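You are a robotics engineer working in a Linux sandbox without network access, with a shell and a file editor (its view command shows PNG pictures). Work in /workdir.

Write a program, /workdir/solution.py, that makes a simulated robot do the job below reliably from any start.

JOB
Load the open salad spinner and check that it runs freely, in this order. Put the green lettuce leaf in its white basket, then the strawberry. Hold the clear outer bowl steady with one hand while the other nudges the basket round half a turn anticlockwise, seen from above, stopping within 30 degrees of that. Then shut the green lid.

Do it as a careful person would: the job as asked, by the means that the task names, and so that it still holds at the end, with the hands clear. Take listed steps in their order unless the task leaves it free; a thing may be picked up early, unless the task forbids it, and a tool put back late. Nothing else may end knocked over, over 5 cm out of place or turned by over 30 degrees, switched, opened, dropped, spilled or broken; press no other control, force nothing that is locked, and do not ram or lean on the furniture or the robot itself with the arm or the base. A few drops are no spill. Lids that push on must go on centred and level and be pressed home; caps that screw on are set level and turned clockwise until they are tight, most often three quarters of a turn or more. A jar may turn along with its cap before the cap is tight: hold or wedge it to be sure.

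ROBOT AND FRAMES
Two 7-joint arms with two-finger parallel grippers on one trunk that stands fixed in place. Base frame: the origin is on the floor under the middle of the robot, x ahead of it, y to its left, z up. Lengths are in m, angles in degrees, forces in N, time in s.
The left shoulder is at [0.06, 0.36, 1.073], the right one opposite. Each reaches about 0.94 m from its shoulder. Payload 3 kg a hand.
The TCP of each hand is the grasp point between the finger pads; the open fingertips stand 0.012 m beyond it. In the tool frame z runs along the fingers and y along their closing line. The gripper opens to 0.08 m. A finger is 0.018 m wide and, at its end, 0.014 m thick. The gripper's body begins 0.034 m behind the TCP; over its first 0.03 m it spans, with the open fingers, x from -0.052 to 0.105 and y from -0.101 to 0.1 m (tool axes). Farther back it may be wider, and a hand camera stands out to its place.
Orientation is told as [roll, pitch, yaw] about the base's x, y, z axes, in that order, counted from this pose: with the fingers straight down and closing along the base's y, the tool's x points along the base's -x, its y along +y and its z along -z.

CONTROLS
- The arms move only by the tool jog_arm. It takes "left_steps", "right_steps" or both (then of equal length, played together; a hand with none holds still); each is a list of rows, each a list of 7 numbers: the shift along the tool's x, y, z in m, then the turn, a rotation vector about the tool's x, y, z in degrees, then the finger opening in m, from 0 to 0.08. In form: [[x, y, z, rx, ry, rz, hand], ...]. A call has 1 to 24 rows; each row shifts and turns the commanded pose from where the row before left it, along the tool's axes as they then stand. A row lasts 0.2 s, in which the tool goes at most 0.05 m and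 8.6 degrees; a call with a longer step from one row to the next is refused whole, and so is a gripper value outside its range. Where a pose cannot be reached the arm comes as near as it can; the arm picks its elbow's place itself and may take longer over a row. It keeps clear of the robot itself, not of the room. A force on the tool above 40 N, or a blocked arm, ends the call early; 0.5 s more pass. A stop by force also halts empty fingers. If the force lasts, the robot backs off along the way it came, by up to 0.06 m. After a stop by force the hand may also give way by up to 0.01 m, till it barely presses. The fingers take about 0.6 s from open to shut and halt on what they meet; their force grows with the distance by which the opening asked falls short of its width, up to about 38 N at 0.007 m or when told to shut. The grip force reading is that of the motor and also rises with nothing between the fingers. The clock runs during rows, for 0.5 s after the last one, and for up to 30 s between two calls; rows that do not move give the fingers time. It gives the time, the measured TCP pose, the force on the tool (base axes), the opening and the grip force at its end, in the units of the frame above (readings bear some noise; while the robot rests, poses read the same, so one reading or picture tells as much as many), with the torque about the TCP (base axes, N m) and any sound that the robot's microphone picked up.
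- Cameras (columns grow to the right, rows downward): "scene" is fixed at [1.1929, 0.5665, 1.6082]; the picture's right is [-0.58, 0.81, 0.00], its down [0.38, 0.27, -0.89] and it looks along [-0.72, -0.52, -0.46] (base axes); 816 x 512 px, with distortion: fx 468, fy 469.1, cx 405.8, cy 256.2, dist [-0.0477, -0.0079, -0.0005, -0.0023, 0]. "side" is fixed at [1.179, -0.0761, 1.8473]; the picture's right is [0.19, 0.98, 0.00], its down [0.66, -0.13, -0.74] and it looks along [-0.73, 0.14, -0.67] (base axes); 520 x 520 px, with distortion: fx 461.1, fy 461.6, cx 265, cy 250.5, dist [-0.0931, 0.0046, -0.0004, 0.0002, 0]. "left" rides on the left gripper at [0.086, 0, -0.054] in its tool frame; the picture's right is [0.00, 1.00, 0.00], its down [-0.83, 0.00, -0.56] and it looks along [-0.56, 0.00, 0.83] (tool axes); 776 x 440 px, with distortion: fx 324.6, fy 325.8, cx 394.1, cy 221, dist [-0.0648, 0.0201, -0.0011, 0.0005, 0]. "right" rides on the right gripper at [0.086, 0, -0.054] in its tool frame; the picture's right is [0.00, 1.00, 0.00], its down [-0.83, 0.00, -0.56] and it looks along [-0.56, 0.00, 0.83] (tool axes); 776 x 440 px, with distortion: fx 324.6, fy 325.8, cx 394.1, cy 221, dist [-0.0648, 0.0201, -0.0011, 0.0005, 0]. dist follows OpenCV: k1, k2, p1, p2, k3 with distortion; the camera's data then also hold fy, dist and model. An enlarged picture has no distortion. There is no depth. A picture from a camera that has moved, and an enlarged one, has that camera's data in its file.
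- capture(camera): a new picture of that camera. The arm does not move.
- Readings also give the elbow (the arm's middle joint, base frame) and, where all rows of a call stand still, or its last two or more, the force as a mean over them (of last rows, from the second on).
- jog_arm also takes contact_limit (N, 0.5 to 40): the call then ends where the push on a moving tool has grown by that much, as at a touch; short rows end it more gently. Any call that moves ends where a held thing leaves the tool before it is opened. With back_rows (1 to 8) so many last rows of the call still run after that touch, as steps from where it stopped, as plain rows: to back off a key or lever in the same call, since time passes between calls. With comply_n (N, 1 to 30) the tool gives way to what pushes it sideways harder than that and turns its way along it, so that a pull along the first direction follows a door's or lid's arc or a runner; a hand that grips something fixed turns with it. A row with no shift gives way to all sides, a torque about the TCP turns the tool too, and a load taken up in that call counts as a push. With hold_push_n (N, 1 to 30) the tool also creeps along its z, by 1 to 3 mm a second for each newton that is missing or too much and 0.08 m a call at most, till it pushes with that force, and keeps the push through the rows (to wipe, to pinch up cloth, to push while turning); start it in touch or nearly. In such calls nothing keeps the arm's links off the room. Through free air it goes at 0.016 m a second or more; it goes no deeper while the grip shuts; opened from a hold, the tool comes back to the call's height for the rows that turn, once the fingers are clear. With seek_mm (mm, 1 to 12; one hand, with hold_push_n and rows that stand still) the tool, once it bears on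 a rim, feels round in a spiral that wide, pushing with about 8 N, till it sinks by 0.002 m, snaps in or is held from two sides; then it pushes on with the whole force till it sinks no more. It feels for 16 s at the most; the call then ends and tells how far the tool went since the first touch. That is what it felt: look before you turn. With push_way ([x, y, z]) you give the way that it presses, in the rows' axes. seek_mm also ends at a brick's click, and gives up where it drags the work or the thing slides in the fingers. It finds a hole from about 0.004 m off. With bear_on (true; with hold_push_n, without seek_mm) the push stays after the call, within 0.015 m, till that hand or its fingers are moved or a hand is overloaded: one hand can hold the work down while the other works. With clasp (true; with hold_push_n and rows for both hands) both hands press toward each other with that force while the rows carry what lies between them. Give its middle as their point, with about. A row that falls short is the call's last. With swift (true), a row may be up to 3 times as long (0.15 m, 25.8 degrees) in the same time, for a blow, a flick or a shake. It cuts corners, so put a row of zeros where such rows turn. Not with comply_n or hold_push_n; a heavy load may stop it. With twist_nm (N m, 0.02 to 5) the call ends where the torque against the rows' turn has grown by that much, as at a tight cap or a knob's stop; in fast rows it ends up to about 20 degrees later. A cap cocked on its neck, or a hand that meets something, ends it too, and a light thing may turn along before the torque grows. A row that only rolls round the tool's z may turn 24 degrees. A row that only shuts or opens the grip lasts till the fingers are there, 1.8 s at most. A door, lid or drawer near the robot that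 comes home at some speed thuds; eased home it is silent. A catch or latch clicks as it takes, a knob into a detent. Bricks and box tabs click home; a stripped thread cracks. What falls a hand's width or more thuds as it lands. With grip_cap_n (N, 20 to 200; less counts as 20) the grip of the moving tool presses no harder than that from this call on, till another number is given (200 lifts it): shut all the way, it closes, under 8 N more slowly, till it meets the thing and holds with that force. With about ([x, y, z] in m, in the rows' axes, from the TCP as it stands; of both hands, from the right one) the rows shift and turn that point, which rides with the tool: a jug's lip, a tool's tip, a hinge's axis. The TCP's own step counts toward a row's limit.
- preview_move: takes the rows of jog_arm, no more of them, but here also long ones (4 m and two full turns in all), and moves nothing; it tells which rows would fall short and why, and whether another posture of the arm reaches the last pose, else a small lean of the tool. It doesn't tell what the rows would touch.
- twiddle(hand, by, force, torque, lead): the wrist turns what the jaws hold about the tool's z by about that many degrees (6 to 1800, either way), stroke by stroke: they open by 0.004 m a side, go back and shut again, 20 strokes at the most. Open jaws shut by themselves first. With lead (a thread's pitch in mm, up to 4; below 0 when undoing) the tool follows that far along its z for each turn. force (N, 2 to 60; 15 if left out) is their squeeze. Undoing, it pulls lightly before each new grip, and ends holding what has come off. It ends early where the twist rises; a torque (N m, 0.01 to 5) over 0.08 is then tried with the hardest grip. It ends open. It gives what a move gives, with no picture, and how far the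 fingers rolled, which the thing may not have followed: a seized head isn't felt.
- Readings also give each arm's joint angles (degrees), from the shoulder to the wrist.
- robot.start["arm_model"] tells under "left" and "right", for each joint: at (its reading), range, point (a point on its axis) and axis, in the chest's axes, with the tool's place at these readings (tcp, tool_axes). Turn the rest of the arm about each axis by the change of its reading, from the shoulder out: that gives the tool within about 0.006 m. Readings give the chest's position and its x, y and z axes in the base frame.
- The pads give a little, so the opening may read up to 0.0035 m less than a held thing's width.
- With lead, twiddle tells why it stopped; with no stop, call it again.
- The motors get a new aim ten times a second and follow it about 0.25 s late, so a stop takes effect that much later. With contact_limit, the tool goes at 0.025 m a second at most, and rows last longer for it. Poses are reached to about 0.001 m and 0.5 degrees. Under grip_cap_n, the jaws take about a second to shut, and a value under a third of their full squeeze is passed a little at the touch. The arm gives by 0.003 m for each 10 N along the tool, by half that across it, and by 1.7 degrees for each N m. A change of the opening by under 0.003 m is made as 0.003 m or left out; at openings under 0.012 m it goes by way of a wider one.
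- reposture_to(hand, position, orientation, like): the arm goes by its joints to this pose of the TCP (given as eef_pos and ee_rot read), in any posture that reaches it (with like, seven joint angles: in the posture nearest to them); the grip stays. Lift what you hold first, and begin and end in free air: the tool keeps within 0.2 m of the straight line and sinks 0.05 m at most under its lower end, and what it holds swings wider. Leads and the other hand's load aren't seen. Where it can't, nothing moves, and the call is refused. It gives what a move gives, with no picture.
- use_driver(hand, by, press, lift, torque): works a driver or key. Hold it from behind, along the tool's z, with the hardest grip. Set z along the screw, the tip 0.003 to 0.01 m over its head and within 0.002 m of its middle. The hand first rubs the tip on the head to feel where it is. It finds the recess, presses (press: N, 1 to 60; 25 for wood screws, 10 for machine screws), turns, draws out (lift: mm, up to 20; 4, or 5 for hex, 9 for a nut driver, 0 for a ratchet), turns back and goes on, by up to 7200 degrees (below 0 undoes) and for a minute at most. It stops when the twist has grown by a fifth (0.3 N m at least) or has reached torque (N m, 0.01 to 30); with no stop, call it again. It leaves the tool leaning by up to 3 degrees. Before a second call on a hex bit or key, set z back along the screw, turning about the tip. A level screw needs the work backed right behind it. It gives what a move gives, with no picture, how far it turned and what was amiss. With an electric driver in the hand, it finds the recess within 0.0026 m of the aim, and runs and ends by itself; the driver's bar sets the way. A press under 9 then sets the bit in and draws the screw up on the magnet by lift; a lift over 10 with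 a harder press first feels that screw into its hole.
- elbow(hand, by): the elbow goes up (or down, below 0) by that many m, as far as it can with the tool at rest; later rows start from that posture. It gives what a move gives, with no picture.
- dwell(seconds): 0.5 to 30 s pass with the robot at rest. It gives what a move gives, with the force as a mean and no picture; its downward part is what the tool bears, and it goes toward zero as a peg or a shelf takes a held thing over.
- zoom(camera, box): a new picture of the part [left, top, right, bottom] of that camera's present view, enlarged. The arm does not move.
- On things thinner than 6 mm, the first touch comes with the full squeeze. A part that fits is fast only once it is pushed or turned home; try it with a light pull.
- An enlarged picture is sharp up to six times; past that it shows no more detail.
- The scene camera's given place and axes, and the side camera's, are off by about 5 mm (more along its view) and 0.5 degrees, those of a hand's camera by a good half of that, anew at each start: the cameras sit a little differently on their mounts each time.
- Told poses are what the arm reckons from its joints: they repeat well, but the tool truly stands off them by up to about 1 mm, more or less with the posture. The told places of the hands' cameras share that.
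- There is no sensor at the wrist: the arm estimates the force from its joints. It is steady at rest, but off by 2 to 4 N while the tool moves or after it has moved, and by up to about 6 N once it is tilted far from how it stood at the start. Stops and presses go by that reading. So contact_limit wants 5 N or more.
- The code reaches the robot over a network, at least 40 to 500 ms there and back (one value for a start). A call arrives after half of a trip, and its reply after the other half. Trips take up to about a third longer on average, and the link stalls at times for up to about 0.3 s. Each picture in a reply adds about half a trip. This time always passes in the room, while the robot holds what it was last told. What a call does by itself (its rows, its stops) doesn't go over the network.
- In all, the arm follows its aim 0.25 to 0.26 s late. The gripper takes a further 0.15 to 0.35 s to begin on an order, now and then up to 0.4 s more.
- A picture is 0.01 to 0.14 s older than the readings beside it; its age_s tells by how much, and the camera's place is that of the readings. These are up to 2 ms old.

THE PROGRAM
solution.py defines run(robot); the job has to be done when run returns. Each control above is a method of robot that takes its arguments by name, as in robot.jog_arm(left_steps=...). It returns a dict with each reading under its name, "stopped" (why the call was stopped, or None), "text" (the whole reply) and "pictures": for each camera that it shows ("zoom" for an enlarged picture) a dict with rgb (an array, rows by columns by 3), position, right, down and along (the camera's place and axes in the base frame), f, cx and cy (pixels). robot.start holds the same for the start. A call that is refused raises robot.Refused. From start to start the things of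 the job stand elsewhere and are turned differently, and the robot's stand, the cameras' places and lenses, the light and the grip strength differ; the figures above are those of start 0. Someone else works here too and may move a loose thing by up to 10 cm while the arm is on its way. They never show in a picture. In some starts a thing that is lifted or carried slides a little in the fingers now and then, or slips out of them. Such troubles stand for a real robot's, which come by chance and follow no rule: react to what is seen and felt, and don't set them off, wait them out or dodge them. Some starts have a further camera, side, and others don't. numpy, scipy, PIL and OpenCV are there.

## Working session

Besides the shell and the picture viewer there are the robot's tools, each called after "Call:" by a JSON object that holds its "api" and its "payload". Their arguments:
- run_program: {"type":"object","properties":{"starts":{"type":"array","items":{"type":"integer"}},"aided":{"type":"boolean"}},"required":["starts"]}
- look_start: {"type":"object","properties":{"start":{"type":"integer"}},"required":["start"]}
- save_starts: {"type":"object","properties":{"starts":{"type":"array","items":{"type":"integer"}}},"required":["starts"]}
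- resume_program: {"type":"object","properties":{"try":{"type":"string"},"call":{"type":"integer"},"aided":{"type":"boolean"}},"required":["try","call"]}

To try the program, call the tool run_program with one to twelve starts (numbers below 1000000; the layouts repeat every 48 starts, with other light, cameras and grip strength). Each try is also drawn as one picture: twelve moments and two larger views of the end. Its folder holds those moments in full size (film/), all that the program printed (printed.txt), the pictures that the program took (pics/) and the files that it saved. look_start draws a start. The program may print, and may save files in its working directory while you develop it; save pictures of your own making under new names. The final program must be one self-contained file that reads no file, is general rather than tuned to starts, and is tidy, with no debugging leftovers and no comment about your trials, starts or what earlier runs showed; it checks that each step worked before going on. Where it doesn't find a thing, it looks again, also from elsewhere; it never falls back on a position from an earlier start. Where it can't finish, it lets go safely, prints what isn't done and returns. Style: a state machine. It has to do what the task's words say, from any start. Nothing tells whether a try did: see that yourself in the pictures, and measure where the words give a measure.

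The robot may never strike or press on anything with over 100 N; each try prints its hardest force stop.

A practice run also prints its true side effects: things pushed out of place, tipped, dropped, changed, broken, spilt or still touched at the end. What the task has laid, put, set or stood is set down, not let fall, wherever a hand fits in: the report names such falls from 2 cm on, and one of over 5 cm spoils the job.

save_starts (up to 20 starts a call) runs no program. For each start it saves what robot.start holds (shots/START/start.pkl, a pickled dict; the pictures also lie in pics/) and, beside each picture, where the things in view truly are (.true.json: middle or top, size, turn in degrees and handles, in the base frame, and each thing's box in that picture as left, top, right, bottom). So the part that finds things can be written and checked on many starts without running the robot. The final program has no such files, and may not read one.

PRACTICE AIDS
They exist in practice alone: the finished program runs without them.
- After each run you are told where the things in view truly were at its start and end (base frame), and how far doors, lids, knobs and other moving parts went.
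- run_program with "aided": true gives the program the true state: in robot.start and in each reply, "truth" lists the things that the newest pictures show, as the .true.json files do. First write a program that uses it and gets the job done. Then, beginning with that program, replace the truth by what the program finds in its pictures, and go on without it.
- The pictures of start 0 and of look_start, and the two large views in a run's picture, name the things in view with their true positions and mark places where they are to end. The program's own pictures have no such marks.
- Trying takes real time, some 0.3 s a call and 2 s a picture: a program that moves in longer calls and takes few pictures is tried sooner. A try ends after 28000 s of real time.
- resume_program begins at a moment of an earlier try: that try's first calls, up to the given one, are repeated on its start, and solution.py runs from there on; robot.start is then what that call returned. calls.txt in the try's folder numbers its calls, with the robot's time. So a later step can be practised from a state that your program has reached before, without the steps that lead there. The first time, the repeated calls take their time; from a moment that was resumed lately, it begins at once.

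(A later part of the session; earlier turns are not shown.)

```bash
cd /workdir; ls; ls src; wc -l src/*.py; cat src/f_job.py
```

```text
build.py
data.py
devlib.py
ed1.py
ed2.py
exp.py
exp2.py
exp3.py
exp4.py
exp5.py
geo.py
grips.sh
mkexp.py
pics
runs
shots
show.sh
show_truth.py
solution.py
src
start0
sub.py
t1.py
t10.py
t11.py
t12.py
t13.py
t14.py
t15.py
t16.py
t17.py
t18.py
t19.py
t2.py
t20.py
t21.py
t22.py
t3.py
t30.py
t31.py
t32.py
t33.py
t34.py
t35.py
t36.py
t37.py
t38.py
t39.py
t4.py
t40.py
t41.py
t42.py
t43.py
t44.py
t45.py
t46.py
t47.py
t48.py
t5.py
t50.py
t51.py
t52.py
t6.py
t7.py
t8.py
t9.py
tmp
a_base.py
b_vision.py
c_arm.py
d_moves.py
e_rig.py
f_job.py
z_dev.py
  166 src/a_base.py
  314 src/b_vision.py
  327 src/c_arm.py
  127 src/d_moves.py
  122 src/e_rig.py
  492 src/f_job.py
   42 src/z_dev.py
 1590 total


# ---------------------------------------------------------------- the job

OTHER = {"left": "right", "right": "left"}
TOUCH = 6.0                           # N: what stops a guarded move
GENTLE = 1.2                          # N: a grip that holds the food, well short of denting it
FAINT = 0.8                           # N: the least grip force that tells of something between the fingers
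LEEWAY = 0.05                         # how far a hand that takes food may at first reach past what is known to be free
PATIENCE = 12                         # how often a state may be entered, for each food and after them
LOOKOUTS = [(hand, outward) for outward in (0, -30, 35) for hand in HANDS]
SURROUNDINGS = np.array([(0, 0.25, 0), (0, -0.25, 0), (0, 0.45, 0), (0, -0.45, 0), (-0.2, 0, 0), (0.2, 0, 0)])


class Job:
    """A state machine: each state does one step, checks it, and gives the next state."""

    def __init__(self, robot):
        self.rig = Rig(robot)
        self.rng = np.random.default_rng(0)
        self.views = self.rig.first_views
        self.spinner = None
        self.lying = {}               # where each food was last seen on the counter
        self.clear_spots = []         # places on the counter that are known to be free of other things
        self.grasp = None             # the plan by which the food in hand was taken
        self.load = ()                # spheres round that food (tool frame)
        self.holder = None            # the hand on the bowl's rim
        self.next_plan = None         # what one state has planned for the next
        self.way_out = {}             # for each hand that is among things, the poses that lead out
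        self.loaded = []
        self.contents = self.contents_at_first = None
        self.turned = 0.0
        self.leeway = LEEWAY          # shrinks after a bump, and grows while the food is out of reach

    def run(self):
        state, visits = self.survey, Counter()
        while state:
            visits[state, self.food] += 1
            if visits[state, self.food] > PATIENCE:
                state = self.give_up
            dev_state(self, state)  # dev
            try:
                state = state()
            except (Trouble, self.rig.robot.Refused) as trouble:
                print(f"{state.__name__}: {trouble}")
                state = None if state == self.give_up else self.recover
        undone = [f"putting the {food.name} in the basket" for food in (LEAF, BERRY) if food not in self.loaded]
        undone += ["turning the basket"] * self.needs_turn + ["shutting the lid"] * (not self.lid_shut)
        print("Not done: " + ", ".join(undone) + "." if undone else "The job is done.")
        dev_end(self)  # dev

    @property
    def food(self):
        """The food whose turn it is."""
        return next((food for food in (LEAF, BERRY) if food not in self.loaded), None)

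    @property
    def needs_turn(self):
        return bool(abs(self.turned - np.pi) > rad(15))

    @property
    def lid_shut(self):
        return self.spinner is not None and self.spinner.lid < rad(20)

    # ------------------------------------------------------------ moving

    def world(self, hand, other_postures=None, without=None):
        other = self.rig.arms[OTHER[hand]]
        outline = other.outline(self.rig.posture(other.hand) if other_postures is None else other_postures)
        lying = [ball for food, seen in self.lying.items() if food is not without for ball in food.balls(seen)]
        return World(self.rig.arms[hand], outline, self.spinner, lying, self.clear_spots)

    def plan(self, hand, move, beside=None, present=None, without=None):
        """The best plan for a move, with the other arm at rest or in the postures beside."""
        world = self.world(hand, resting(self.rig.arms[OTHER[hand]]) if beside is None else beside, without)
        plan = search(world, move, self.rig.posture(hand) if present is None else present, self.rng)
        dev_plan(plan, move)  # dev
        return plan

    def adapt(self, plan, move, without=None):
        """A plan like this one that suits the move as it now is."""
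        world, present = self.world(plan.hand, without=without), self.rig.posture(plan.hand)
        same = assess(world, move, plan.numbers[None], present[None], present, 8)[0]
        if same.fault > plan.fault + 0.001:
            same = min(same, refine(world, move, [same], present, self.rng, spread=0.03), key=lambda plan: plan.rank)
        if not same.usable or same.cost > plan.cost + 1:
            same = min(same, search(world, move, present, self.rng), key=lambda plan: plan.rank)
        dev_plan(same, move)  # dev
        return same

    def travel(self, hand, goal):
        """Take an arm through free air to a posture."""
        arm, start = self.rig.arms[hand], self.rig.posture(hand)
        if effort(goal - start) < 0.02:
            return
        load = self.load if self.carries(hand) else ()
        chain = route(self.world(hand), start, goal, self.rng, self.rig.opening[hand], load)
        if chain is None:
            raise Trouble(f"no clear way for the {hand} arm")
        for a, b in zip(chain, chain[1:]):
            stops = np.linspace(a, b, int(effort(b - a) / 0.8) + 2)
            for before, after in zip(stops, stops[1:]):
                if norm(arm.outline(self.rig.posture(hand)) - arm.outline(before)).max() > 0.05:
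                    raise Trouble(f"the {hand} arm took another posture")
                self.rig.swing(hand, after)
                self.check_load()

    def park(self, hand):
        self.travel(hand, resting(self.rig.arms[hand]))

    def begin(self, plan, make_move, look, without=None):
        """Go to a plan's start and look from there, till what is seen no longer changes it much.  Gives the plan."""
        for _ in range(4):
            if not plan.usable:
                raise Trouble(f"the {plan.hand} hand has no room for it")
            self.travel(plan.hand, plan.postures[0])
            look(plan.hand)
            plan = self.adapt(plan, make_move(), without)
            if plan.usable and effort(plan.postures[0] - self.rig.posture(plan.hand)) < 0.1:
                return plan
        raise Trouble("things keep moving")

    def enter(self, plan, first, last, short=0.0):
        """Go along a part of a plan, noting the way back.  A touch may stop the hand that much short of its end."""
        positions, rots = plan.positions[:last + 1], plan.rots[:last + 1]
        why = self.rig.jog(plan.hand, positions[first:], rots[first:], contact_limit=TOUCH)
        left = norm(positions - self.rig.told[plan.hand][0])
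        passed = max(np.argmin(left), 1)
        self.way_out[plan.hand] = positions[passed - 1::-1], rots[passed - 1::-1]
        if why and left[-1] > short:
            stray = self.world(plan.hand).stray(*self.rig.arms[plan.hand].spheres(self.rig.posture(plan.hand), HULL))
            self.leeway = max(stray - 0.03, 0.005)
            raise Trouble(why)

    def withdraw(self, hand):
        """Back a hand out along the way it came."""
        if hand in self.way_out:
            positions, rots = self.way_out.pop(hand)
            why = self.rig.jog(hand, positions, rots, step=0.015)
            if why and SLIP in why:
                reached = np.argmin(norm(positions - self.rig.told[hand][0]))
                why = self.rig.jog(hand, positions[reached:], rots[reached:], contact_limit=TOUCH)
            if why:
                raise Trouble(why)

    def let_go(self, hand):
        self.rig.grip(hand, self.rig.gap(hand) + 0.012)
        if self.carries(hand):
            self.grasp = None
        self.withdraw(hand)

    def carries(self, hand):
        return self.grasp is not None and self.grasp.hand == hand

    def squeeze(self, hand, food, load):
        """Close on soft food till a light touch holds it: each try backs off, and ends a millimetre narrower."""
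        aim = min(food.width + np.abs(load[:, 1]).max() + 0.002, self.rig.opening[hand] - 3 * JAW_STEP - 0.0005)
        for _ in range(60):
            self.rig.grip(hand, aim + 2 * JAW_STEP)
            while (before := self.rig.gap(hand)) > aim + JAW_STEP - 0.0005:
                if self.rig.narrow(hand) > GENTLE or before - self.rig.gap(hand) < JAW_STEP - 0.0007:
                    return
            aim = self.rig.gap(hand) - 0.001
            if aim < 0.8 * food.width:
                break
        raise Trouble(f"the {food.name} is not between the fingers")

    def still_carries(self):
        """Whether the food is in hand: by touch, or else by sight."""
        hand = self.grasp.hand
        if self.rig.read(hand, "grasp_force") < FAINT:
            if not between_fingers(self.rig.view(hand), self.food, *self.rig.pose(hand)):
                self.grasp = None
        return self.grasp is not None

    def check_load(self):
        if self.grasp and not self.still_carries():
            raise Trouble(f"the {self.food.name} has slipped out")

    def check_pinch(self, *_):
        if not 0.001 < self.rig.gap(self.holder) < 0.008:
            raise Trouble("the bowl is not held")

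    # ------------------------------------------------------------ looking

    def look_at(self, target, distances, slant):
        """A picture of a place, from whichever hand can get one."""
        for hand in sorted(HANDS, key=lambda hand: norm(self.rig.pose(hand)[0] - target)):
            plan = self.plan(hand, looking(target, self.spinner, distances, slant))
            if plan.rank < 8:
                self.park(OTHER[hand])
                self.travel(hand, plan.postures[0])
                return self.rig.view(hand)
        return None

    def set_spinner(self, spinner):
        if spinner is None:
            raise Trouble("the spinner is not where it was")
        self.spinner = spinner
        dev_spinner(spinner)  # dev

    def check_ring(self, hand):
        self.set_spinner(centre_on_ring(self.rig.view(hand), self.spinner))

    def check_tab(self, hand):
        """Set the lid's place right from a close picture.  Failing that, see from afar that it is still there."""
        seen = face_by_lid(self.rig.view(hand), self.spinner)
        if seen or not any(face_by_lid(view, self.spinner) for view in self.rig.fixed_views()):
            self.set_spinner(seen)

    def check_food(self, hand):
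        """Set the food's place right from a close picture."""
        food, before = self.food, self.lying[self.food]
        seen = [s for s in sightings(self.rig.view(hand), food, self.spinner)
                if norm(s.position - before.position) < 0.15]
        if not seen:
            raise Trouble(f"the {food.name} is not where it was")
        seen = max(seen, key=lambda s: s.weight)
        turned = wrap(2 * (seen.axis - before.axis)) / 2
        self.note(food, replace(seen, axis=before.axis + turned * (abs(turned) > 0.4 * food.askew)))

    def note(self, food, seen):
        self.lying[food] = seen
        self.clear_spots.append(seen.position)
        dev_food(food, seen)  # dev

    # ------------------------------------------------------------ states

    def survey(self):
        """Find the spinner, and the food as far as it shows."""
        known = self.spinner
        for hand, outward in [(None, None)] + LOOKOUTS:
            if hand:
                self.park(OTHER[hand])
                self.travel(hand, resting(self.rig.arms[hand], outward))
                self.views.append(self.rig.view(hand))
            spinner, score = find_spinner(self.views, known)
            dev_print("    spinner score %.2f" % score)  # dev
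            if known and spinner.is_like(known):
                self.set_spinner(known)
                break
            if score > 0.5 or self.spinner is None:
                self.set_spinner(spinner)
            if score > 1.4:
                break
        else:
            self.spinner = known or self.spinner
            raise Trouble("the spinner is nowhere to be seen")
        self.lying = {}
        for food in (LEAF, BERRY):
            if food not in self.loaded and not (self.grasp and food is self.food):
                seen = find_food(self.views, food, self.spinner)
                if seen and seen.eyes > 1:
                    self.note(food, seen)
        return self.choose()

    def choose(self):
        """The state for the first step that is still to do."""
        if self.lid_shut:
            return self.give_up if self.food or self.needs_turn else self.retire
        if self.grasp:
            return self.place
        if self.food:
            return self.pick if self.food in self.lying else self.seek
        if not self.contents:
            return self.inspect
        return self.hold if self.needs_turn else self.shut

    def seek(self):
        """Look for the food from above: in the basket, where it seems to lie, and all round the spinner."""
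        food, views = self.food, []
        self.inspect()
        if self.food is not food:
            return self.choose()
        hint = find_food(self.views, food, self.spinner)
        spots = sorted(self.spinner.centre + COUNTER_Z * Z + SURROUNDINGS, key=self.spinner.to_lid)
        for target in ([hint.position] if hint else []) + spots:
            views += filter(None, [self.look_at(target, (0.4, 0.55), rad(35))])
            seen = find_food(views, food, self.spinner)
            if seen and seen.weight > 0.5:
                self.note(food, seen)
                return self.pick
        raise Trouble(f"the {food.name} is nowhere to be seen")

    def grasping(self):
        return grasping(self.food, self.lying[self.food], self.leeway)

    def as_held(self, grasp):
        """Spheres round the food that a grasp takes, in the tool frame."""
        balls = self.food.balls(self.lying[self.food])
        return np.c_[(balls[:, :3] - grasp.positions[-1]) @ grasp.rots[-1], balls[:, 3]]

    def placing(self, load):
        taken = [self.contents.length_of(food) for food in self.loaded if self.contents.holds(food)]
        return placing(self.food, load, self.spinner, taken)

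    def pick(self):
        """Take the food with the hand that can best take it and put it in."""
        food, options = self.food, []
        for hand in sorted(HANDS, key=lambda hand: norm(self.rig.arms[hand].shoulder - self.lying[food].position)):
            grasp = self.plan(hand, self.grasping(), without=food)
            if grasp.usable:
                place = self.plan(hand, self.placing(self.as_held(grasp)), present=grasp.postures[0], without=food)
                options.append((grasp, place))
                if sum(plan.rank for plan in options[-1]) < 6:
                    break
        if not options:
            print(f"pick: the {food.name} seems out of reach")
            self.leeway += 0.005
            return self.seek
        grasp, place = min(options, key=lambda pair: 2 * pair[0].rank + pair[1].rank)
        hand = grasp.hand
        self.park(OTHER[hand])
        self.rig.grip(hand, self.grasping().opening)
        grasp = self.begin(grasp, self.grasping, self.check_food, food)
        aim = self.lying[food]
        self.enter(grasp, 0, 3)
        self.check_food(hand)
        if food.has_moved(aim, self.lying[food]):
            raise Trouble(f"the {food.name} has been moved")
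        self.enter(grasp, 4, 5, short=0.004)
        self.squeeze(hand, food, self.as_held(grasp))
        self.grasp, self.load, self.next_plan = grasp, self.as_held(grasp), place
        del self.lying[food]
        self.withdraw(hand)
        self.check_load()
        return self.place

    def place(self):
        """Lower the food into the basket and let go of it there."""
        hand = self.grasp.hand
        plan, self.next_plan = self.next_plan or self.plan(hand, self.placing(self.load)), None
        plan = self.begin(plan, lambda: self.placing(self.load), self.check_ring)
        self.enter(plan, 0, 6, short=0.015)
        dev_view(self.rig, hand)  # dev
        self.let_go(hand)
        self.leeway = LEEWAY
        return self.inspect

    def inspect(self):
        """Look into the basket: what lies in it, and how far it has gone round."""
        view = self.look_at(self.spinner.centre + FLOOR_Z * Z, (0.28, 0.42), rad(22))
        self.set_spinner(view and centre_on_ring(view, self.spinner))
        self.set_spinner(face_by_lid(view, self.spinner) or self.spinner)
        self.contents = Contents(view, self.spinner)
        self.loaded = [food for food in (LEAF, BERRY) if food in self.loaded or self.contents.holds(food)]
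        if not self.food:
            self.contents_at_first = self.contents_at_first or self.contents
            self.turned = self.contents.turned_since(self.contents_at_first, self.turned)
        dev_contents(self, self.contents)  # dev
        return self.choose()

    def plan_both(self, holder):
        """Plans for one hand to hold the bowl and the other to nudge the basket, clear of each other."""
        hands, moves, samples = (holder, OTHER[holder]), (holding(self.spinner), nudging(self.spinner)), []
        for hand, move in zip(hands, moves):
            world = self.world(hand, resting(self.rig.arms[OTHER[hand]]))
            samples.append(sample(world, move, self.rig.posture(hand), self.rng)[:250])
        nudgers = np.array([self.rig.arms[hands[1]].outline(plan.postures[[2, 5]]) for plan in samples[1]])
        costs = np.array([plan.cost + 150 * plan.fault for plan in samples[1]])

        def together(hold):
            outline = self.rig.arms[holder].outline(hold.postures[-1])
            room = (to_spheres(nudgers[..., :3], outline) - nudgers[..., 3]).min(1)
            return hold.cost + 150 * hold.fault + (costs + 80 * (0.05 - room).clip(0)).min()

        nudge = self.plan(hands[1], moves[1], min(samples[0], key=together).postures[-1])
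        return self.plan(holder, moves[0], nudge.postures[[0, 2, 5]]), nudge

    def pairings(self):
        """Pairs of plans for holding and nudging: the likeliest, and then one for each place on the rim."""
        yield min(map(self.plan_both, HANDS), key=joint_rank)
        holds = [self.plan(hand, holding(self.spinner, FLAT * np.array([flat + 0.1, flat + 0.9])))
                 for hand in HANDS for flat in range(1, 11)]
        for hold in self.rng.permutation([hold for hold in holds if hold.fault < 0.001]):
            yield hold, self.plan(OTHER[hold.hand], nudging(self.spinner), hold.postures[-1])

    def hold(self):
        """Pinch the rim of the outer bowl."""
        options = []
        for pair in self.pairings():
            options.append(pair)
            if all(plan.sound for plan in pair):
                break
        hold, nudge = min(options, key=joint_rank)
        self.holder, self.next_plan = hold.hand, nudge
        self.park(nudge.hand)
        self.rig.grip(hold.hand, holding(self.spinner).opening)
        hold = self.begin(hold, lambda: holding(self.spinner), self.check_ring)
        self.enter(hold, 0, 3, short=0.002)
        self.rig.grip(hold.hand, 0.0)
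        self.check_pinch()
        return self.nudge

    def nudge(self):
        """Feel for the basket's ring, and take it round in short strokes by what is missing of half a turn."""
        hand, self.contents = self.next_plan.hand, None
        self.rig.grip(hand, 0.0)
        plan = self.begin(self.next_plan, lambda: nudging(self.spinner), self.check_pinch)
        self.enter(plan, 0, 1)
        self.way_out[hand] = plan.positions[1::-1], plan.rots[1::-1]
        spot, rot = plan.positions[2], plan.rots[2]
        touched = self.rig.jog(hand, [spot - 0.008 * Z], [rot], step=0.002, contact_limit=5)
        height = self.rig.told[hand][0][2] - spot[2]
        if not touched or height > 0.004:
            raise Trouble("the basket's ring was not felt")
        self.rig.move(hand, [spot + 0.012 * Z], [rot])
        spot = spot + (min(height, 0.001) - 0.0012) * Z
        count = int(abs(np.pi - self.turned) / STROKE + 0.9)
        stroke = (np.pi - self.turned) / count
        swings = turn(Z, STROKE / 2 + stroke * np.linspace(-0.5, 0.5, 11))
        arc, rots = self.spinner.centre + swings @ (spot - self.spinner.centre), swings @ rot
        for _ in range(count):
            self.rig.move(hand, arc[[5, 0, 0, 0, 0]] + np.outer((0.012, 0.012, 0.003, 0, 0), Z), rots[[5, 0, 0, 0, 0]])
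            self.turned += stroke
            self.rig.move(hand, arc, rots)
            self.rig.move(hand, arc[-1] + np.outer((0.003, 0.012), Z), rots[[-1, -1]])
            self.check_pinch()
        self.next_plan = None
        self.withdraw(hand)
        self.park(hand)
        self.let_go(self.holder)
        return self.inspect

    def shutting(self):
        return shutting(self.spinner, (0.0, rad(40)))

    def shut(self):
        """Lead the lid down by its tab, and ease it home."""
        plan = min((self.plan(hand, self.shutting()) for hand in HANDS), key=lambda plan: plan.rank)
        hand = plan.hand
        self.park(OTHER[hand])
        self.rig.grip(hand, self.shutting().opening)
        plan = self.begin(plan, self.shutting, self.check_tab)
        self.enter(plan, 0, 2)
        self.rig.grip(hand, TAB_WIDTH + 0.004)
        if self.rig.grip(hand, TAB_WIDTH - 0.002) < 2:
            raise Trouble("the lid's tab is not between the fingers")
        dev_view(self.rig, hand)  # dev
        if not self.rig.jog(hand, plan.positions[3:-2], plan.rots[3:-2], step=0.012):
            dev_view(self.rig, hand)  # dev
            self.rig.jog(hand, [plan.positions[-2] - 0.005 * Z], [plan.rots[-2]], step=0.003, contact_limit=TOUCH)
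        dev_view(self.rig, hand)  # dev
        position, rot = self.rig.told[hand]
        self.way_out[hand] = [position - 0.05 * rot[:, 2]], [rot]
        self.spinner = replace(self.spinner, lid=0.0)
        self.let_go(hand)
        return self.check_lid

    def check_lid(self):
        views = self.rig.fixed_views() + [self.rig.view(hand) for hand in HANDS]
        self.spinner = replace(self.spinner, lid=lid_angle(views, self.spinner))
        view = self.look_at(self.spinner.centre + HINGE_Z * Z, (0.3, 0.45), rad(45))
        self.spinner = replace(self.spinner, lid=lid_angle(views + [view] * bool(view), self.spinner))
        dev_print("    lid angle", np.degrees(self.spinner.lid))  # dev
        return self.choose()

    def retire(self):
        for hand in HANDS:
            self.park(hand)

    def free_hands(self):
        """Get the hands out of whatever they were doing.  Food that is held stays in hand."""
        self.next_plan = None
        for hand in reversed(list(self.way_out)):
            if self.carries(hand) and self.still_carries():
                self.withdraw(hand)
            else:
                self.let_go(hand)
        if self.grasp:
            self.still_carries()

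    def recover(self):
        """Free the hands and take stock again."""
        self.free_hands()
        if self.spinner.lid < rad(45):
            return self.check_lid
        self.views = self.rig.fixed_views() + [self.rig.view(hand) for hand in HANDS]
        return self.survey

    def give_up(self):
        """Put back what is in hand, and clear away."""
        self.free_hands()
        if self.grasp:
            self.travel(self.grasp.hand, self.grasp.postures[0])
            self.enter(self.grasp, 0, 5, short=0.03)
            self.let_go(self.grasp.hand)
        return self.retire()


def run(robot):
    Job(robot).run()
```

```bash
cd /workdir; cat src/a_base.py src/c_arm.py
```

```text
"""Load a salad spinner, turn its basket half a turn while holding the bowl, and shut the lid.

The job is a state machine (class Job).  It rests on a model of the spinner that is fitted to the
pictures, and on a model of the arms with which every move is checked before it is made.
Lengths are in metres and angles in radians, unless a name or a comment says otherwise.
"""
from collections import Counter
from dataclasses import dataclass, replace

import cv2
import numpy as np
from scipy.ndimage import map_coordinates
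from scipy.sparse.csgraph import dijkstra
from scipy.spatial.distance import cdist
from scipy.spatial.transform import Rotation

HANDS = ("left", "right")
X, Y, Z = IDENTITY = np.eye(3)
FINGERS_DOWN = np.diag([-1.0, 1.0, -1.0])
rad = np.radians

# Heights in the base frame and sizes of the things.
COUNTER_Z = 0.900
FLOOR_Z = 0.916                       # the basket's floor
RING_R, RING_Z = 0.1045, 1.0133       # the middle of the basket's top ring
RING_TOP = 1.015
RIM_R, RIM_Z = 0.120, 1.020           # the middle of the bowl's wall, at its rim
WALL_LEAN, FLAT = rad(11.8), rad(30)  # the wall is made of twelve flats, with a corner at the hinge
HINGE_R, HINGE_Z = 0.135, 1.026
LID_R, LID_HALF, LID_OPEN = 0.125, 0.005, rad(105)
TAB_END, TAB_WIDTH = 0.283, 0.050     # the lid's tab: its end from the hinge, and its width
FINGERTIP, FINGER_HALF = 0.0115, 0.009


@dataclass(frozen=True)
class Food:
    name: str
    length: float
    width: float
    height: float
    reach: float                      # from its widest place to its far end
    askew: float                      # how far off square to its length it is still gripped well

    def balls(self, seen):
        """Spheres (x, y, z, radius) that cover it where it was seen lying."""
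        middle, end = seen.position + (self.height - self.width) / 2 * Z, self.reach - self.width / 2
        return beads((middle - end * heading(seen.axis), middle + end * heading(seen.axis), self.width / 2, 3))

    def has_moved(self, before, now):
        along, across, _ = np.abs((now.position - before.position) @ turn(Z, before.axis))
        swung = abs(now.axis - before.axis) * (self.reach - self.width / 2)
        return along > max(0.2 * self.length, 0.009) or across > 0.009 or swung > 0.01


LEAF = Food("lettuce leaf", 0.088, 0.043, 0.009, 0.058, rad(12))
BERRY = Food("strawberry", 0.034, 0.031, 0.029, 0.019, rad(22))
BERRY_PROFILE = np.array([(-0.019, 0.002), (-0.0095, 0.0115), (0.001, 0.015), (0.007, 0.0143), (0.013, 0.0105)])
BERRY_CROWN = 0.015                   # where its sepals sit on its axis; the profile gives radii along that axis


class Trouble(Exception):
    """A step did not work as planned."""


# ---------------------------------------------------------------- geometry

def norm(v):
    return np.sqrt(np.einsum("...i,...i->...", v, v))


def unit(v):
    return v / (norm(v)[..., None] + 1e-12)


def wrap(angle):
    return (angle + np.pi) % (2 * np.pi) - np.pi


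def heading(angle):
    """The level unit vector at this angle from the base's x."""
    return np.stack([np.cos(angle), np.sin(angle), np.zeros_like(angle)], -1)


def turn(axis, angle):
    """Rotation matrices about one unit axis."""
    x, y, z = axis
    k, angle = np.array([[0, -z, y], [z, 0, -x], [-y, x, 0]]), np.asarray(angle)[..., None, None]
    return IDENTITY + np.sin(angle) * k + (1 - np.cos(angle)) * (k @ k)


def apply(rot, v):
    return np.einsum("...ij,...j->...i", rot, v)


def grid(*axes):
    return np.stack(np.meshgrid(*axes, indexing="ij"), -1).reshape(-1, len(axes))


def to_segment(points, a, b):
    a, way = np.asarray(a), np.subtract(b, a)
    along = np.clip((points - a) @ way / (way @ way), 0, 1)
    return norm(points - a - along[..., None] * way)


def to_box(*excess):
    """Signed distance to a box, from how far a point lies outside it along each axis."""
    outside = np.sqrt(sum(np.maximum(e, 0) ** 2 for e in excess))
    return outside + np.minimum(np.maximum.reduce(excess), 0)


def beads(*strings):
    """Spheres (x, y, z, radius) set along lines, each given as (from, to, radius, count)."""
    return np.vstack([np.c_[np.linspace(a, b, count), np.full(count, r)] for a, b, r, count in strings])


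def lid_frame(centre, facing, angle):
    """Hinge point, and the axes from hinge to tab, along the hinge and out of the lid's top."""
    out, angle = heading(facing), np.asarray(angle)[..., None]
    hinge = centre + HINGE_R * out + HINGE_Z * Z
    radial = np.sin(angle) * Z - np.cos(angle) * out
    return hinge, radial, np.cross(out, Z), np.cos(angle) * Z + np.sin(angle) * out


@dataclass(frozen=True)
class Spinner:
    centre: np.ndarray                # the basket's axis, at z = 0
    facing: float                     # the direction from there to the hinge
    lid: float = LID_OPEN

    def frame(self, angle=None):
        return lid_frame(self.centre, self.facing, self.lid if angle is None else angle)

    def is_like(self, other):
        return (norm(self.centre - other.centre) < 0.012 and abs(wrap(self.facing - other.facing)) < rad(4)
                and abs(self.lid - other.lid) < rad(4))

    def to_bowl(self, points):
        d = points - self.centre
        section = np.stack([np.hypot(d[..., 0], d[..., 1]), d[..., 2]], -1)
        outer = to_segment(section, (0.098, COUNTER_Z), (RIM_R + 0.001, RIM_Z - 0.003))
        inner = to_segment(section, (0.083, FLOOR_Z), (RING_R, RING_TOP - 0.003))
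        return np.minimum(outer, inner) - 0.004

    def to_lid(self, points, angle=None):
        """Distance to the lid with its hinge, tab and crank."""
        hinge, *axes = self.frame(angle)
        r, s, n = (np.einsum("...i,...i->...", points - hinge, axis) for axis in axes)
        s, from_middle = np.abs(s), np.hypot(r - HINGE_R, s)
        return np.minimum.reduce([
            to_box(from_middle - LID_R, np.abs(n) - LID_HALF - 0.001),
            to_box(np.abs(r - HINGE_R) - (TAB_END - HINGE_R), s - TAB_WIDTH / 2, np.abs(n) - LID_HALF),
            to_box(np.hypot(r, n) - 0.018, s - 0.033),
            to_box(np.abs(r - 0.11) - 0.048, s - 0.022, np.abs(n - 0.017) - 0.016),
            to_box(np.hypot(r - 0.075, s) - 0.018, np.abs(n - 0.05) - 0.05)])

    def outlines(self):
        """Point sets whose hulls cover the opaque green parts, with some room to spare."""
        hinge, *axes = self.frame()
        a = np.linspace(0, 2 * np.pi, 24)
        disc = np.c_[HINGE_R + (LID_R + 0.008) * np.cos(a), (LID_R + 0.008) * np.sin(a), 0 * a]
        parts = (np.r_[disc + 0.012 * Z, disc - 0.012 * Z],
                 grid((0.25, TAB_END + 0.012), (-0.036, 0.036), (-0.014, 0.014)),
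                 grid((-0.034, 0.02), (-0.042, 0.042), (-0.024, 0.024)))
        return [hinge + part @ np.array(axes) for part in parts]




# ---------------------------------------------------------------- the arms and what is round them

def mirrored(spheres, signs):
    return np.r_[spheres, spheres * (*signs, 1)]


# The right arm's links behind joints 3 to 6, from the shoulder, with the arm straight up.  The left is mirrored.
LINKS = {2: beads(((0, 0, 0.14), (0, 0, 0.22), 0.065, 2), ((0.05, 0.04, 0.28), (0.083, 0.055, 0.316), 0.062, 2)),
         3: beads(((0.083, -0.055, 0.316), (0.03, -0.025, 0.38), 0.062, 2), ((0, 0, 0.385), (0, 0, 0.48), 0.062, 3)),
         4: beads(((0, 0.025, 0.53), (0, 0.07, 0.57), 0.045, 2), ((0, 0.085, 0.61), (0, 0.09, 0.65), 0.036, 2),
                  ((0, 0.075, 0.70), (0, 0.03, 0.70), 0.056, 2)),
         5: beads(((0, -0.005, 0.70), (-0.045, 0, 0.70), 0.052, 2), ((-0.088, 0, 0.665), (-0.088, 0, 0.715), 0.054, 2))}
# The gripper without its fingers, in the tool frame.
PALM = np.r_[
    beads(((0, -0.084, -0.052), (0, 0.084, -0.052), 0.018, 13), ((0, -0.068, -0.09), (0, 0.068, -0.09), 0.03, 5),
          ((-0.036, 0, -0.061), (-0.036, 0, -0.072), 0.018, 2), ((0.045, 0, -0.098), (0.07, 0, -0.086), 0.016, 2),
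          ((0.092, 0, -0.068), (0.092, 0, -0.068), 0.022, 1), ((0, 0, -0.125), (0, 0, -0.155), 0.048, 2)),
    mirrored(beads(((0, 0.084, -0.068), (0, 0.084, -0.10), 0.0185, 3),
                   ((-0.011, 0.094, -0.042), (0.011, 0.094, -0.042), 0.006, 2),
                   ((-0.048, 0.012, -0.05), (-0.048, 0.012, -0.05), 0.005, 1)), (1, -1, 1))]
BULGE = beads(((-0.012, 0.06, -0.135), (0.012, 0.06, -0.135), 0.028, 2))      # on the left wrist; mirrored on the right
# The whole hand, coarsely.
HULL = beads(((0, -0.072, -0.072), (0, 0.072, -0.072), 0.044, 4), ((0.092, 0, -0.068), (0.092, 0, -0.068), 0.024, 1),
             ((0, 0, -0.135), (0, 0, -0.135), 0.06, 1), ((0, -0.015, -0.012), (0, 0.015, -0.012), 0.025, 2))
FINGER = beads(((0, 0.007, 0.003), (0, 0.008, -0.009), 0.009, 2), ((0, 0.013, -0.024), (0, 0.013, -0.024), 0.013, 1))
ROOMY_RANGES = rad([[-120, 120], [-85, 92], [-150, 150], [34, 165], [-155, 155], [-25, 170], [-200, 110]])


class Arm:
    """One arm's kinematics, for many postures at once."""

    def __init__(self, hand, start):
        model = start["arm_model"][hand]
        chest, axes = np.array(start["chest position"]), np.array(start["chest axes"])
        self.hand, self.side = hand, 1 if hand == "left" else -1
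        self.points, self.axes = chest + np.array(model["point"]) @ axes, unit(np.array(model["axis"]) @ axes)
        rots, shifts = self.frames(-rad(model["at"]))
        self.tcp = rots[6] @ (chest + np.array(model["tcp"]) @ axes) + shifts[6]
        self.tool = rots[6] @ (np.array(model["tool_axes"]) @ axes).T
        self.points, self.axes = apply(rots, self.points) + shifts, apply(rots, self.axes)
        self.shoulder = self.points[0]
        self.links = {joint: spheres * (1, -self.side, 1, 1) + (*self.shoulder, 0) for joint, spheres in LINKS.items()}
        self.palm = np.r_[PALM, BULGE * (1, self.side, 1, 1)]
        self.radii = np.concatenate([spheres[:, 3] for spheres in LINKS.values()])
        self.senses = np.sign(self.axes.sum(1))
        self.low, self.high = np.clip(ROOMY_RANGES.T, *rad(model["range"]).T)

    def frames(self, q):
        """The rotations and shifts that take each link from the straight arm to these postures."""
        rots, shifts = [np.eye(3)], [np.zeros(3)]
        for joint in range(7):
            rots.append(rots[-1] @ turn(self.axes[joint], q[..., joint]))
            shifts.append(shifts[-1] + (rots[-2] - rots[-1]) @ self.points[joint])
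        return np.stack(rots[1:], -3), np.stack(shifts[1:], -2)

    def pose(self, q, frames=None):
        rots, shifts = frames or self.frames(q)
        return rots[..., 6, :, :] @ self.tcp + shifts[..., 6, :], rots[..., 6, :, :] @ self.tool

    def reach(self, q, position, rot, steps, free=False):
        """Move postures to poses by the least joint motion.  Gives them, and by how much they miss."""
        for step in range(steps + 1):
            rots, shifts = self.frames(q)
            tcp, tool = self.pose(q, (rots, shifts))
            swing = np.cross(tool, rot, axis=-2).sum(-1) / 2
            angle = np.arctan2(norm(swing), ((tool * rot).sum((-1, -2)) - 1) / 2)
            error = np.concatenate([position - tcp, 0.2 * angle[..., None] * unit(swing)], -1)
            if step == steps:
                return q, norm(error)
            axes = apply(rots, self.axes)
            levers = tcp[..., None, :] - apply(rots, self.points) - shifts
            effect = np.concatenate([np.cross(axes, levers), 0.2 * axes], -1)
            damping = (1e-5 + 0.05 * norm(error) ** 2)[..., None, None] * np.eye(6)
            change = (effect @ np.linalg.solve(effect.swapaxes(-1, -2) @ effect + damping, error[..., None]))[..., 0]
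            q = q + change if free else np.clip(q + change, self.low, self.high)

    def follow(self, q, positions, rots):
        """The postures that jogging through these poses leads to, and the worst miss or overrun of a range."""
        postures, fault = [], 0
        for i in range(positions.shape[-2]):
            q, miss = self.reach(q, positions[..., i, :], rots[..., i, :, :], 2, free=True)
            postures.append(q)
            fault = np.maximum(fault, miss + 0.1 * np.maximum(self.low - q, q - self.high).max(-1).clip(0))
        return np.stack(postures, -2), fault

    def guesses(self, rng, positions):
        """Postures with the elbow up that point roughly at these places."""
        q = rng.normal(rad([0, 35, 0, 80, 0, 80, -45]), rad([30, 20, 45, 20, 60, 40, 90]), (len(positions), 7))
        way = positions - self.shoulder
        q[:, 0] += self.senses[0] * np.arctan2(way[:, 1], way[:, 0]) - 0.5 * q[:, 2]
        return np.clip(q, self.low, self.high)

    def spheres(self, q, *on_tool):
        """Centres and radii of the spheres round the links, and of each further set that rides on the tool."""
        rots, shifts = self.frames(q)
        tcp, tool = self.pose(q, (rots, shifts))
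        links = np.concatenate([s[:, :3] @ rots[..., j, :, :].swapaxes(-1, -2) + shifts[..., j, None, :]
                                for j, s in self.links.items()], -2)
        riders = [(s[:, :3] @ tool.swapaxes(-1, -2) + tcp[..., None, :], s[:, 3]) for s in on_tool]
        return [(links, self.radii), *riders]

    def outline(self, q):
        """Coarse spheres round the arm in one posture, or in several."""
        return np.vstack([np.c_[centres.reshape(-1, 3), np.resize(radii, centres.size // 3)]
                          for centres, radii in self.spheres(q, HULL)])


def to_spheres(points, spheres):
    if not len(spheres):
        return np.ones(points.shape[:-1])
    return (cdist(spheres[:, :3], points.reshape(-1, 3)) - spheres[:, 3:]).min(0).reshape(points.shape[:-1])


class World:
    """What one arm has to keep clear of.

    Beyond the job's things the counter bears others that are not modelled, so straying there counts as a risk.
    """
    TRUNK = np.r_[beads(((-0.05, 0, 0.8), (-0.05, 0, 1.45), 0.05, 9)),
                  beads(((-0.04, -0.06, 1.49), (-0.04, 0.06, 1.49), 0.06, 3)),
                  mirrored(beads(((0.06, 0.36, 0.85), (0.06, 0.36, 0.95), 0.09, 2)), (1, -1, 1))]
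    CLUTTER_Z = COUNTER_Z + 0.26
    WAYS = heading(np.linspace(0, 2 * np.pi, 24, endpoint=False))

    def __init__(self, arm, other_arm, spinner, lying=(), free_spots=()):
        self.arm, self.spinner = arm, spinner
        self.robot = np.r_[other_arm, self.TRUNK]
        self.lying = np.array(lying)
        free = np.array([[*arm.shoulder, 0.5], [*arm.shoulder * (1, -1, 1), 0.5], [*spinner.centre, LID_R + 0.06],
                         *([*spot, 0.06] for spot in free_spots)])
        self.bounds = (self.WAYS @ free[:, :3].T + free[:, 3]).max(1, keepdims=True)

    def stray(self, *parts):
        """How far these sets of spheres reach into space where other things may stand."""
        stray = 0
        for centres, radii in parts:
            beyond = (self.WAYS @ centres.reshape(-1, 3).T - self.bounds).max(0).reshape(centres.shape[:-1]) + radii
            depth = np.maximum(np.minimum(beyond, self.CLUTTER_Z - centres[..., 2] + radii), beyond - 0.17)
            stray = np.maximum(stray, depth.max(-1))
        return stray

    def judge(self, q, opening, load=(), touches="", lid=None, leeway=np.inf):
        """For each posture: the least room beyond the needed margins, and a cost for narrow or risky places."""
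        fingers = np.vstack([mirrored(FINGER + (0, opening / 2, 0, 0), (1, -1, 1)), *load])
        links, hull, palm, fingers = self.arm.spheres(q, HULL, self.arm.palm, fingers)
        lid = None if lid is None else lid[..., None]
        things = {"counter": lambda p: np.minimum(p[..., 2] - COUNTER_Z, to_spheres(p, self.lying) - 0.004),
                  "bowl": self.spinner.to_bowl, "lid": lambda p: self.spinner.to_lid(p, lid) - 0.005}

        def room(part, *distances):
            return np.minimum.reduce([(distance(part[0]) - part[1]).min(-1) for distance in distances])

        untouched = [distance for name, distance in things.items() if name != touches]
        close = np.minimum(room(palm, *things.values()), room(fingers, *untouched)) - 0.003
        wide = np.minimum.reduce([room(links, *things.values()) - 0.010,
                                  room(hull, lambda p: norm(p - self.arm.shoulder) - 0.16),
                                  *(room(part, lambda p: to_spheres(p, self.robot)) - 0.02 for part in (links, hull))])
        stray = self.stray(links, hull)
        unease = 0.6 * np.exp(-close.clip(0) / 0.005) + 1.5 * np.exp(-wide.clip(0) / 0.015) + (stray / 0.03) ** 2
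        return np.minimum.reduce([close, wide, leeway - stray]), unease


# ---------------------------------------------------------------- planning

@dataclass(frozen=True)
class Move:
    """A family of tool paths.  path(*numbers) gives positions, rotations and a cost of its own."""
    path: object
    bounds: list
    opening: float
    load: object = ()                 # spheres round what the fingers hold (tool frame)
    touches: str = ""                 # what the fingers may touch
    lid: object = None                # gives the lid's angles along the path, where the move changes them
    leeway: float = np.inf            # how far the arm may stray


@dataclass(frozen=True)
class Plan:
    hand: str
    numbers: np.ndarray
    positions: np.ndarray
    rots: np.ndarray
    postures: np.ndarray
    cost: float
    fault: float                      # by how much it misses a pose or cuts into a margin

    @property
    def sound(self):
        return self.fault < 0.0006

    @property
    def usable(self):
        return self.fault < 0.004

    @property
    def rank(self):
        return self.cost if self.sound else 1000 + self.fault


def joint_rank(plans):
    """Orders sets of plans by their worst fault, and the sound ones by cost."""
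    return max(0 if plan.sound else plan.fault for plan in plans), sum(plan.cost for plan in plans)


def effort(change):
    return norm(change * (1.0, 1.0, 0.8, 0.8, 0.5, 0.5, 0.3))


def assess(world, move, numbers, seeds, present, steps):
    """Plans for these members of a move's family, each begun in the posture that its seed leads to."""
    positions, rots, cost = move.path(*numbers.T)
    first, _ = world.arm.reach(seeds, positions[:, 0], rots[:, 0], steps)
    postures, fault = world.arm.follow(first, positions, rots)
    slack, unease = np.full(len(numbers), -0.1), np.zeros(len(numbers))
    near = np.flatnonzero(fault <= max(0.03, np.quantile(fault, 0.1)))
    lid = move.lid and move.lid(*numbers[near].T)
    room, narrow = world.judge(postures[near], move.opening, move.load, move.touches, lid, move.leeway)
    slack[near], unease[near] = room.min(1), narrow.max(1) + 0.6 * np.exp(-room[:, 0].clip(0) / 0.015)
    cost = cost + unease + 0.25 * effort(first - present) + 0.3 * effort(np.diff(postures, axis=1)).sum(1)
    fault = fault + (-slack).clip(0)
    return [Plan(world.arm.hand, *plan) for plan in zip(numbers, positions, rots, postures, cost, fault)]


def sample(world, move, present, rng, fine=150):
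    """Plans from all over a move's family, the most promising first.  A fault is fined at that rate."""
    low, high = np.array(move.bounds).T
    numbers = rng.uniform(low, high, (2000, len(low)))
    plans = assess(world, move, numbers, world.arm.guesses(rng, move.path(*numbers.T)[0][:, 0]), present, 14)
    return sorted(plans, key=lambda plan: plan.cost + fine * plan.fault)


def refine(world, move, leaders, present, rng, fine=150, spread=0.12):
    """The best plan that an evolution strategy finds from these; the weaker lines die out on the way."""
    low, high = np.array(move.bounds).T
    scale = np.r_[np.minimum(high - low, 2.0), 3.0]      # the last number swivels the elbow
    tribes = [(0.0, plan.numbers, plan.postures[0], spread ** 2 * np.eye(len(scale))) for plan in leaders]
    fittest = []
    for generation in range(32):
        if generation in (6, 12, 20):
            tribes = sorted(tribes, key=lambda tribe: tribe[0])[:(len(tribes) + 1) // 2]
            if generation > 6 and min(plan.rank for plan in fittest) < 1.2:
                break
        size = min(256 // len(tribes), 48)
        _, means, postures, spreads = (np.array(part) for part in zip(*tribes))
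        steps = rng.normal(size=(len(tribes), size, len(scale))) @ np.linalg.cholesky(spreads).swapaxes(1, 2)
        numbers = (means[:, None] + steps[..., :-1] * scale[:-1]).clip(low, high).reshape(-1, len(low))
        seeds = (postures[:, None] + steps[..., -1:] * scale[-1] * np.eye(7)[2]).reshape(-1, 7)
        plans = assess(world, move, numbers, seeds, present, 5)
        fittest.append(min(plans, key=lambda plan: plan.rank))
        fitness = np.reshape([plan.cost + fine * 1.1 ** (generation + 3) * plan.fault for plan in plans], (-1, size))
        for i, elite in enumerate(np.argsort(fitness)[:, :size // 4]):
            chosen = [plans[i * size + k] for k in elite]
            tribes[i] = (fitness[i, elite].mean(), np.mean([plan.numbers for plan in chosen], 0), chosen[0].postures[0],
                         0.65 * spreads[i] + 0.38 * steps[i, elite].T @ steps[i, elite] / len(elite))
    return min(fittest, key=lambda plan: plan.rank)


def search(world, move, present, rng):
    """The best plan for a move, from leaders in unlike postures.  A hard move gets further goes."""
    best = None
    for fine, good_enough in ((150, 4), (300, 1000), (3000, 1000), (3000, np.inf)):
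        leaders = []
        for plan in sample(world, move, present, rng, fine)[:300]:
            if len(leaders) < 16 and all(effort(plan.postures[0] - other.postures[0]) > 0.45 for other in leaders):
                leaders.append(plan)
        best = min(filter(None, (best, refine(world, move, leaders, present, rng, fine))), key=lambda plan: plan.rank)
        if best.rank < good_enough or best.fault > 0.03:
            return best


def route(world, start, goal, rng, opening, load=()):
    """Postures from start to goal, joined by straight joint moves that keep clear.  None if none is found."""
    arm = world.arm
    ends = np.array([start, goal])
    least = min(0.006, world.judge(ends, opening, load)[0].min() - 0.002)
    places = arm.pose(ends)[0] + 1e-6 * np.eye(2, 3)

    def risk(q):
        room, unease = world.judge(q, opening, load)
        tcp, tool = arm.pose(q)
        cost = unease + 6 * np.exp(-room.clip(0) / 0.015) + 2 * (1 + tool[..., 2, 2])
        if len(load):                 # carry it low, and over the counter between the two ends
            cost = cost + (to_segment(tcp, *places) / 0.1) ** 2
        return np.where(room >= least, cost, np.inf)

    def cheapest(nodes, joins):
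        """The cheapest chain from the first node to the last along these joins, with its price."""
        i, j = np.nonzero(np.triu(joins | joins.T, 1))
        lengths, prices = effort(nodes[j] - nodes[i]), np.zeros(joins.shape)
        for part in np.array_split(np.arange(len(i)), len(i) // 300 + 1):
            counts = (lengths[part] / 0.035).astype(int) + 2
            q = np.vstack([np.linspace(nodes[i[k]], nodes[j[k]], count) for k, count in zip(part, counts)])
            risks = np.add.reduceat(risk(q), np.cumsum(counts) - counts) / counts
            prices[i[part], j[part]] = np.where(np.isfinite(risks), 0.25 + lengths[part] * (1 + risks), 0)
        reached, before = dijkstra(prices, directed=False, indices=len(nodes) - 1, return_predecessors=True)
        chain = [0]
        while before[chain[-1]] >= 0:
            chain.append(before[chain[-1]])
        return nodes[chain], reached[0]

    def shortened(chain):
        """The chain, improved by trying postures near it."""
        for spread in (0.15, 0.08):
            nodes = np.repeat(chain, [1] + [9] * (len(chain) - 2) + [1], 0)
            loose = np.r_[False, (np.diff(nodes, axis=0) == 0).all(1)]
            nodes[loose] = (nodes[loose] + spread * rng.normal(size=nodes[loose].shape)).clip(arm.low, arm.high)
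            stage = np.cumsum(~loose)
            chain, _ = cheapest(nodes, np.isin(stage[:, None] - stage, (1, 2)) | np.outer(~loose, ~loose))
        return chain

    chain, price = cheapest(ends, np.ones((2, 2), bool))
    if price < 0.4 + 2 * effort(goal - start):
        return chain
    for count, spread in ((150, 0.05), (500, 0.13), (800, 0.16), (1200, 0.22)):
        share = rng.uniform(-0.2, 1.2, (count, 1)).clip(0, 1)
        scatter = spread * rng.random((count, 1)) * rng.normal(0, (2, 2, 3, 2, 3, 3, 7), (count, 7))
        aside = spread * np.c_[rng.normal(0, 0.8, (count, 2)), rng.uniform(-0.3, 3, count)]
        nodes = (start + share * (goal - start) + scatter).clip(arm.low, arm.high)
        nodes = arm.reach(nodes, places[0] + share * (places[1] - places[0]) + aside, arm.pose(nodes)[1], 6)[0]
        nodes = np.r_[[start], nodes[np.isfinite(risk(nodes))], [goal]]
        order = np.argsort(np.argsort(effort(nodes[:, None] - nodes)))
        chain, price = cheapest(nodes, order <= np.r_[100, np.full(len(nodes) - 2, 7), 100][:, None])
        if np.isfinite(price):
            return shortened(chain)
    return None
```

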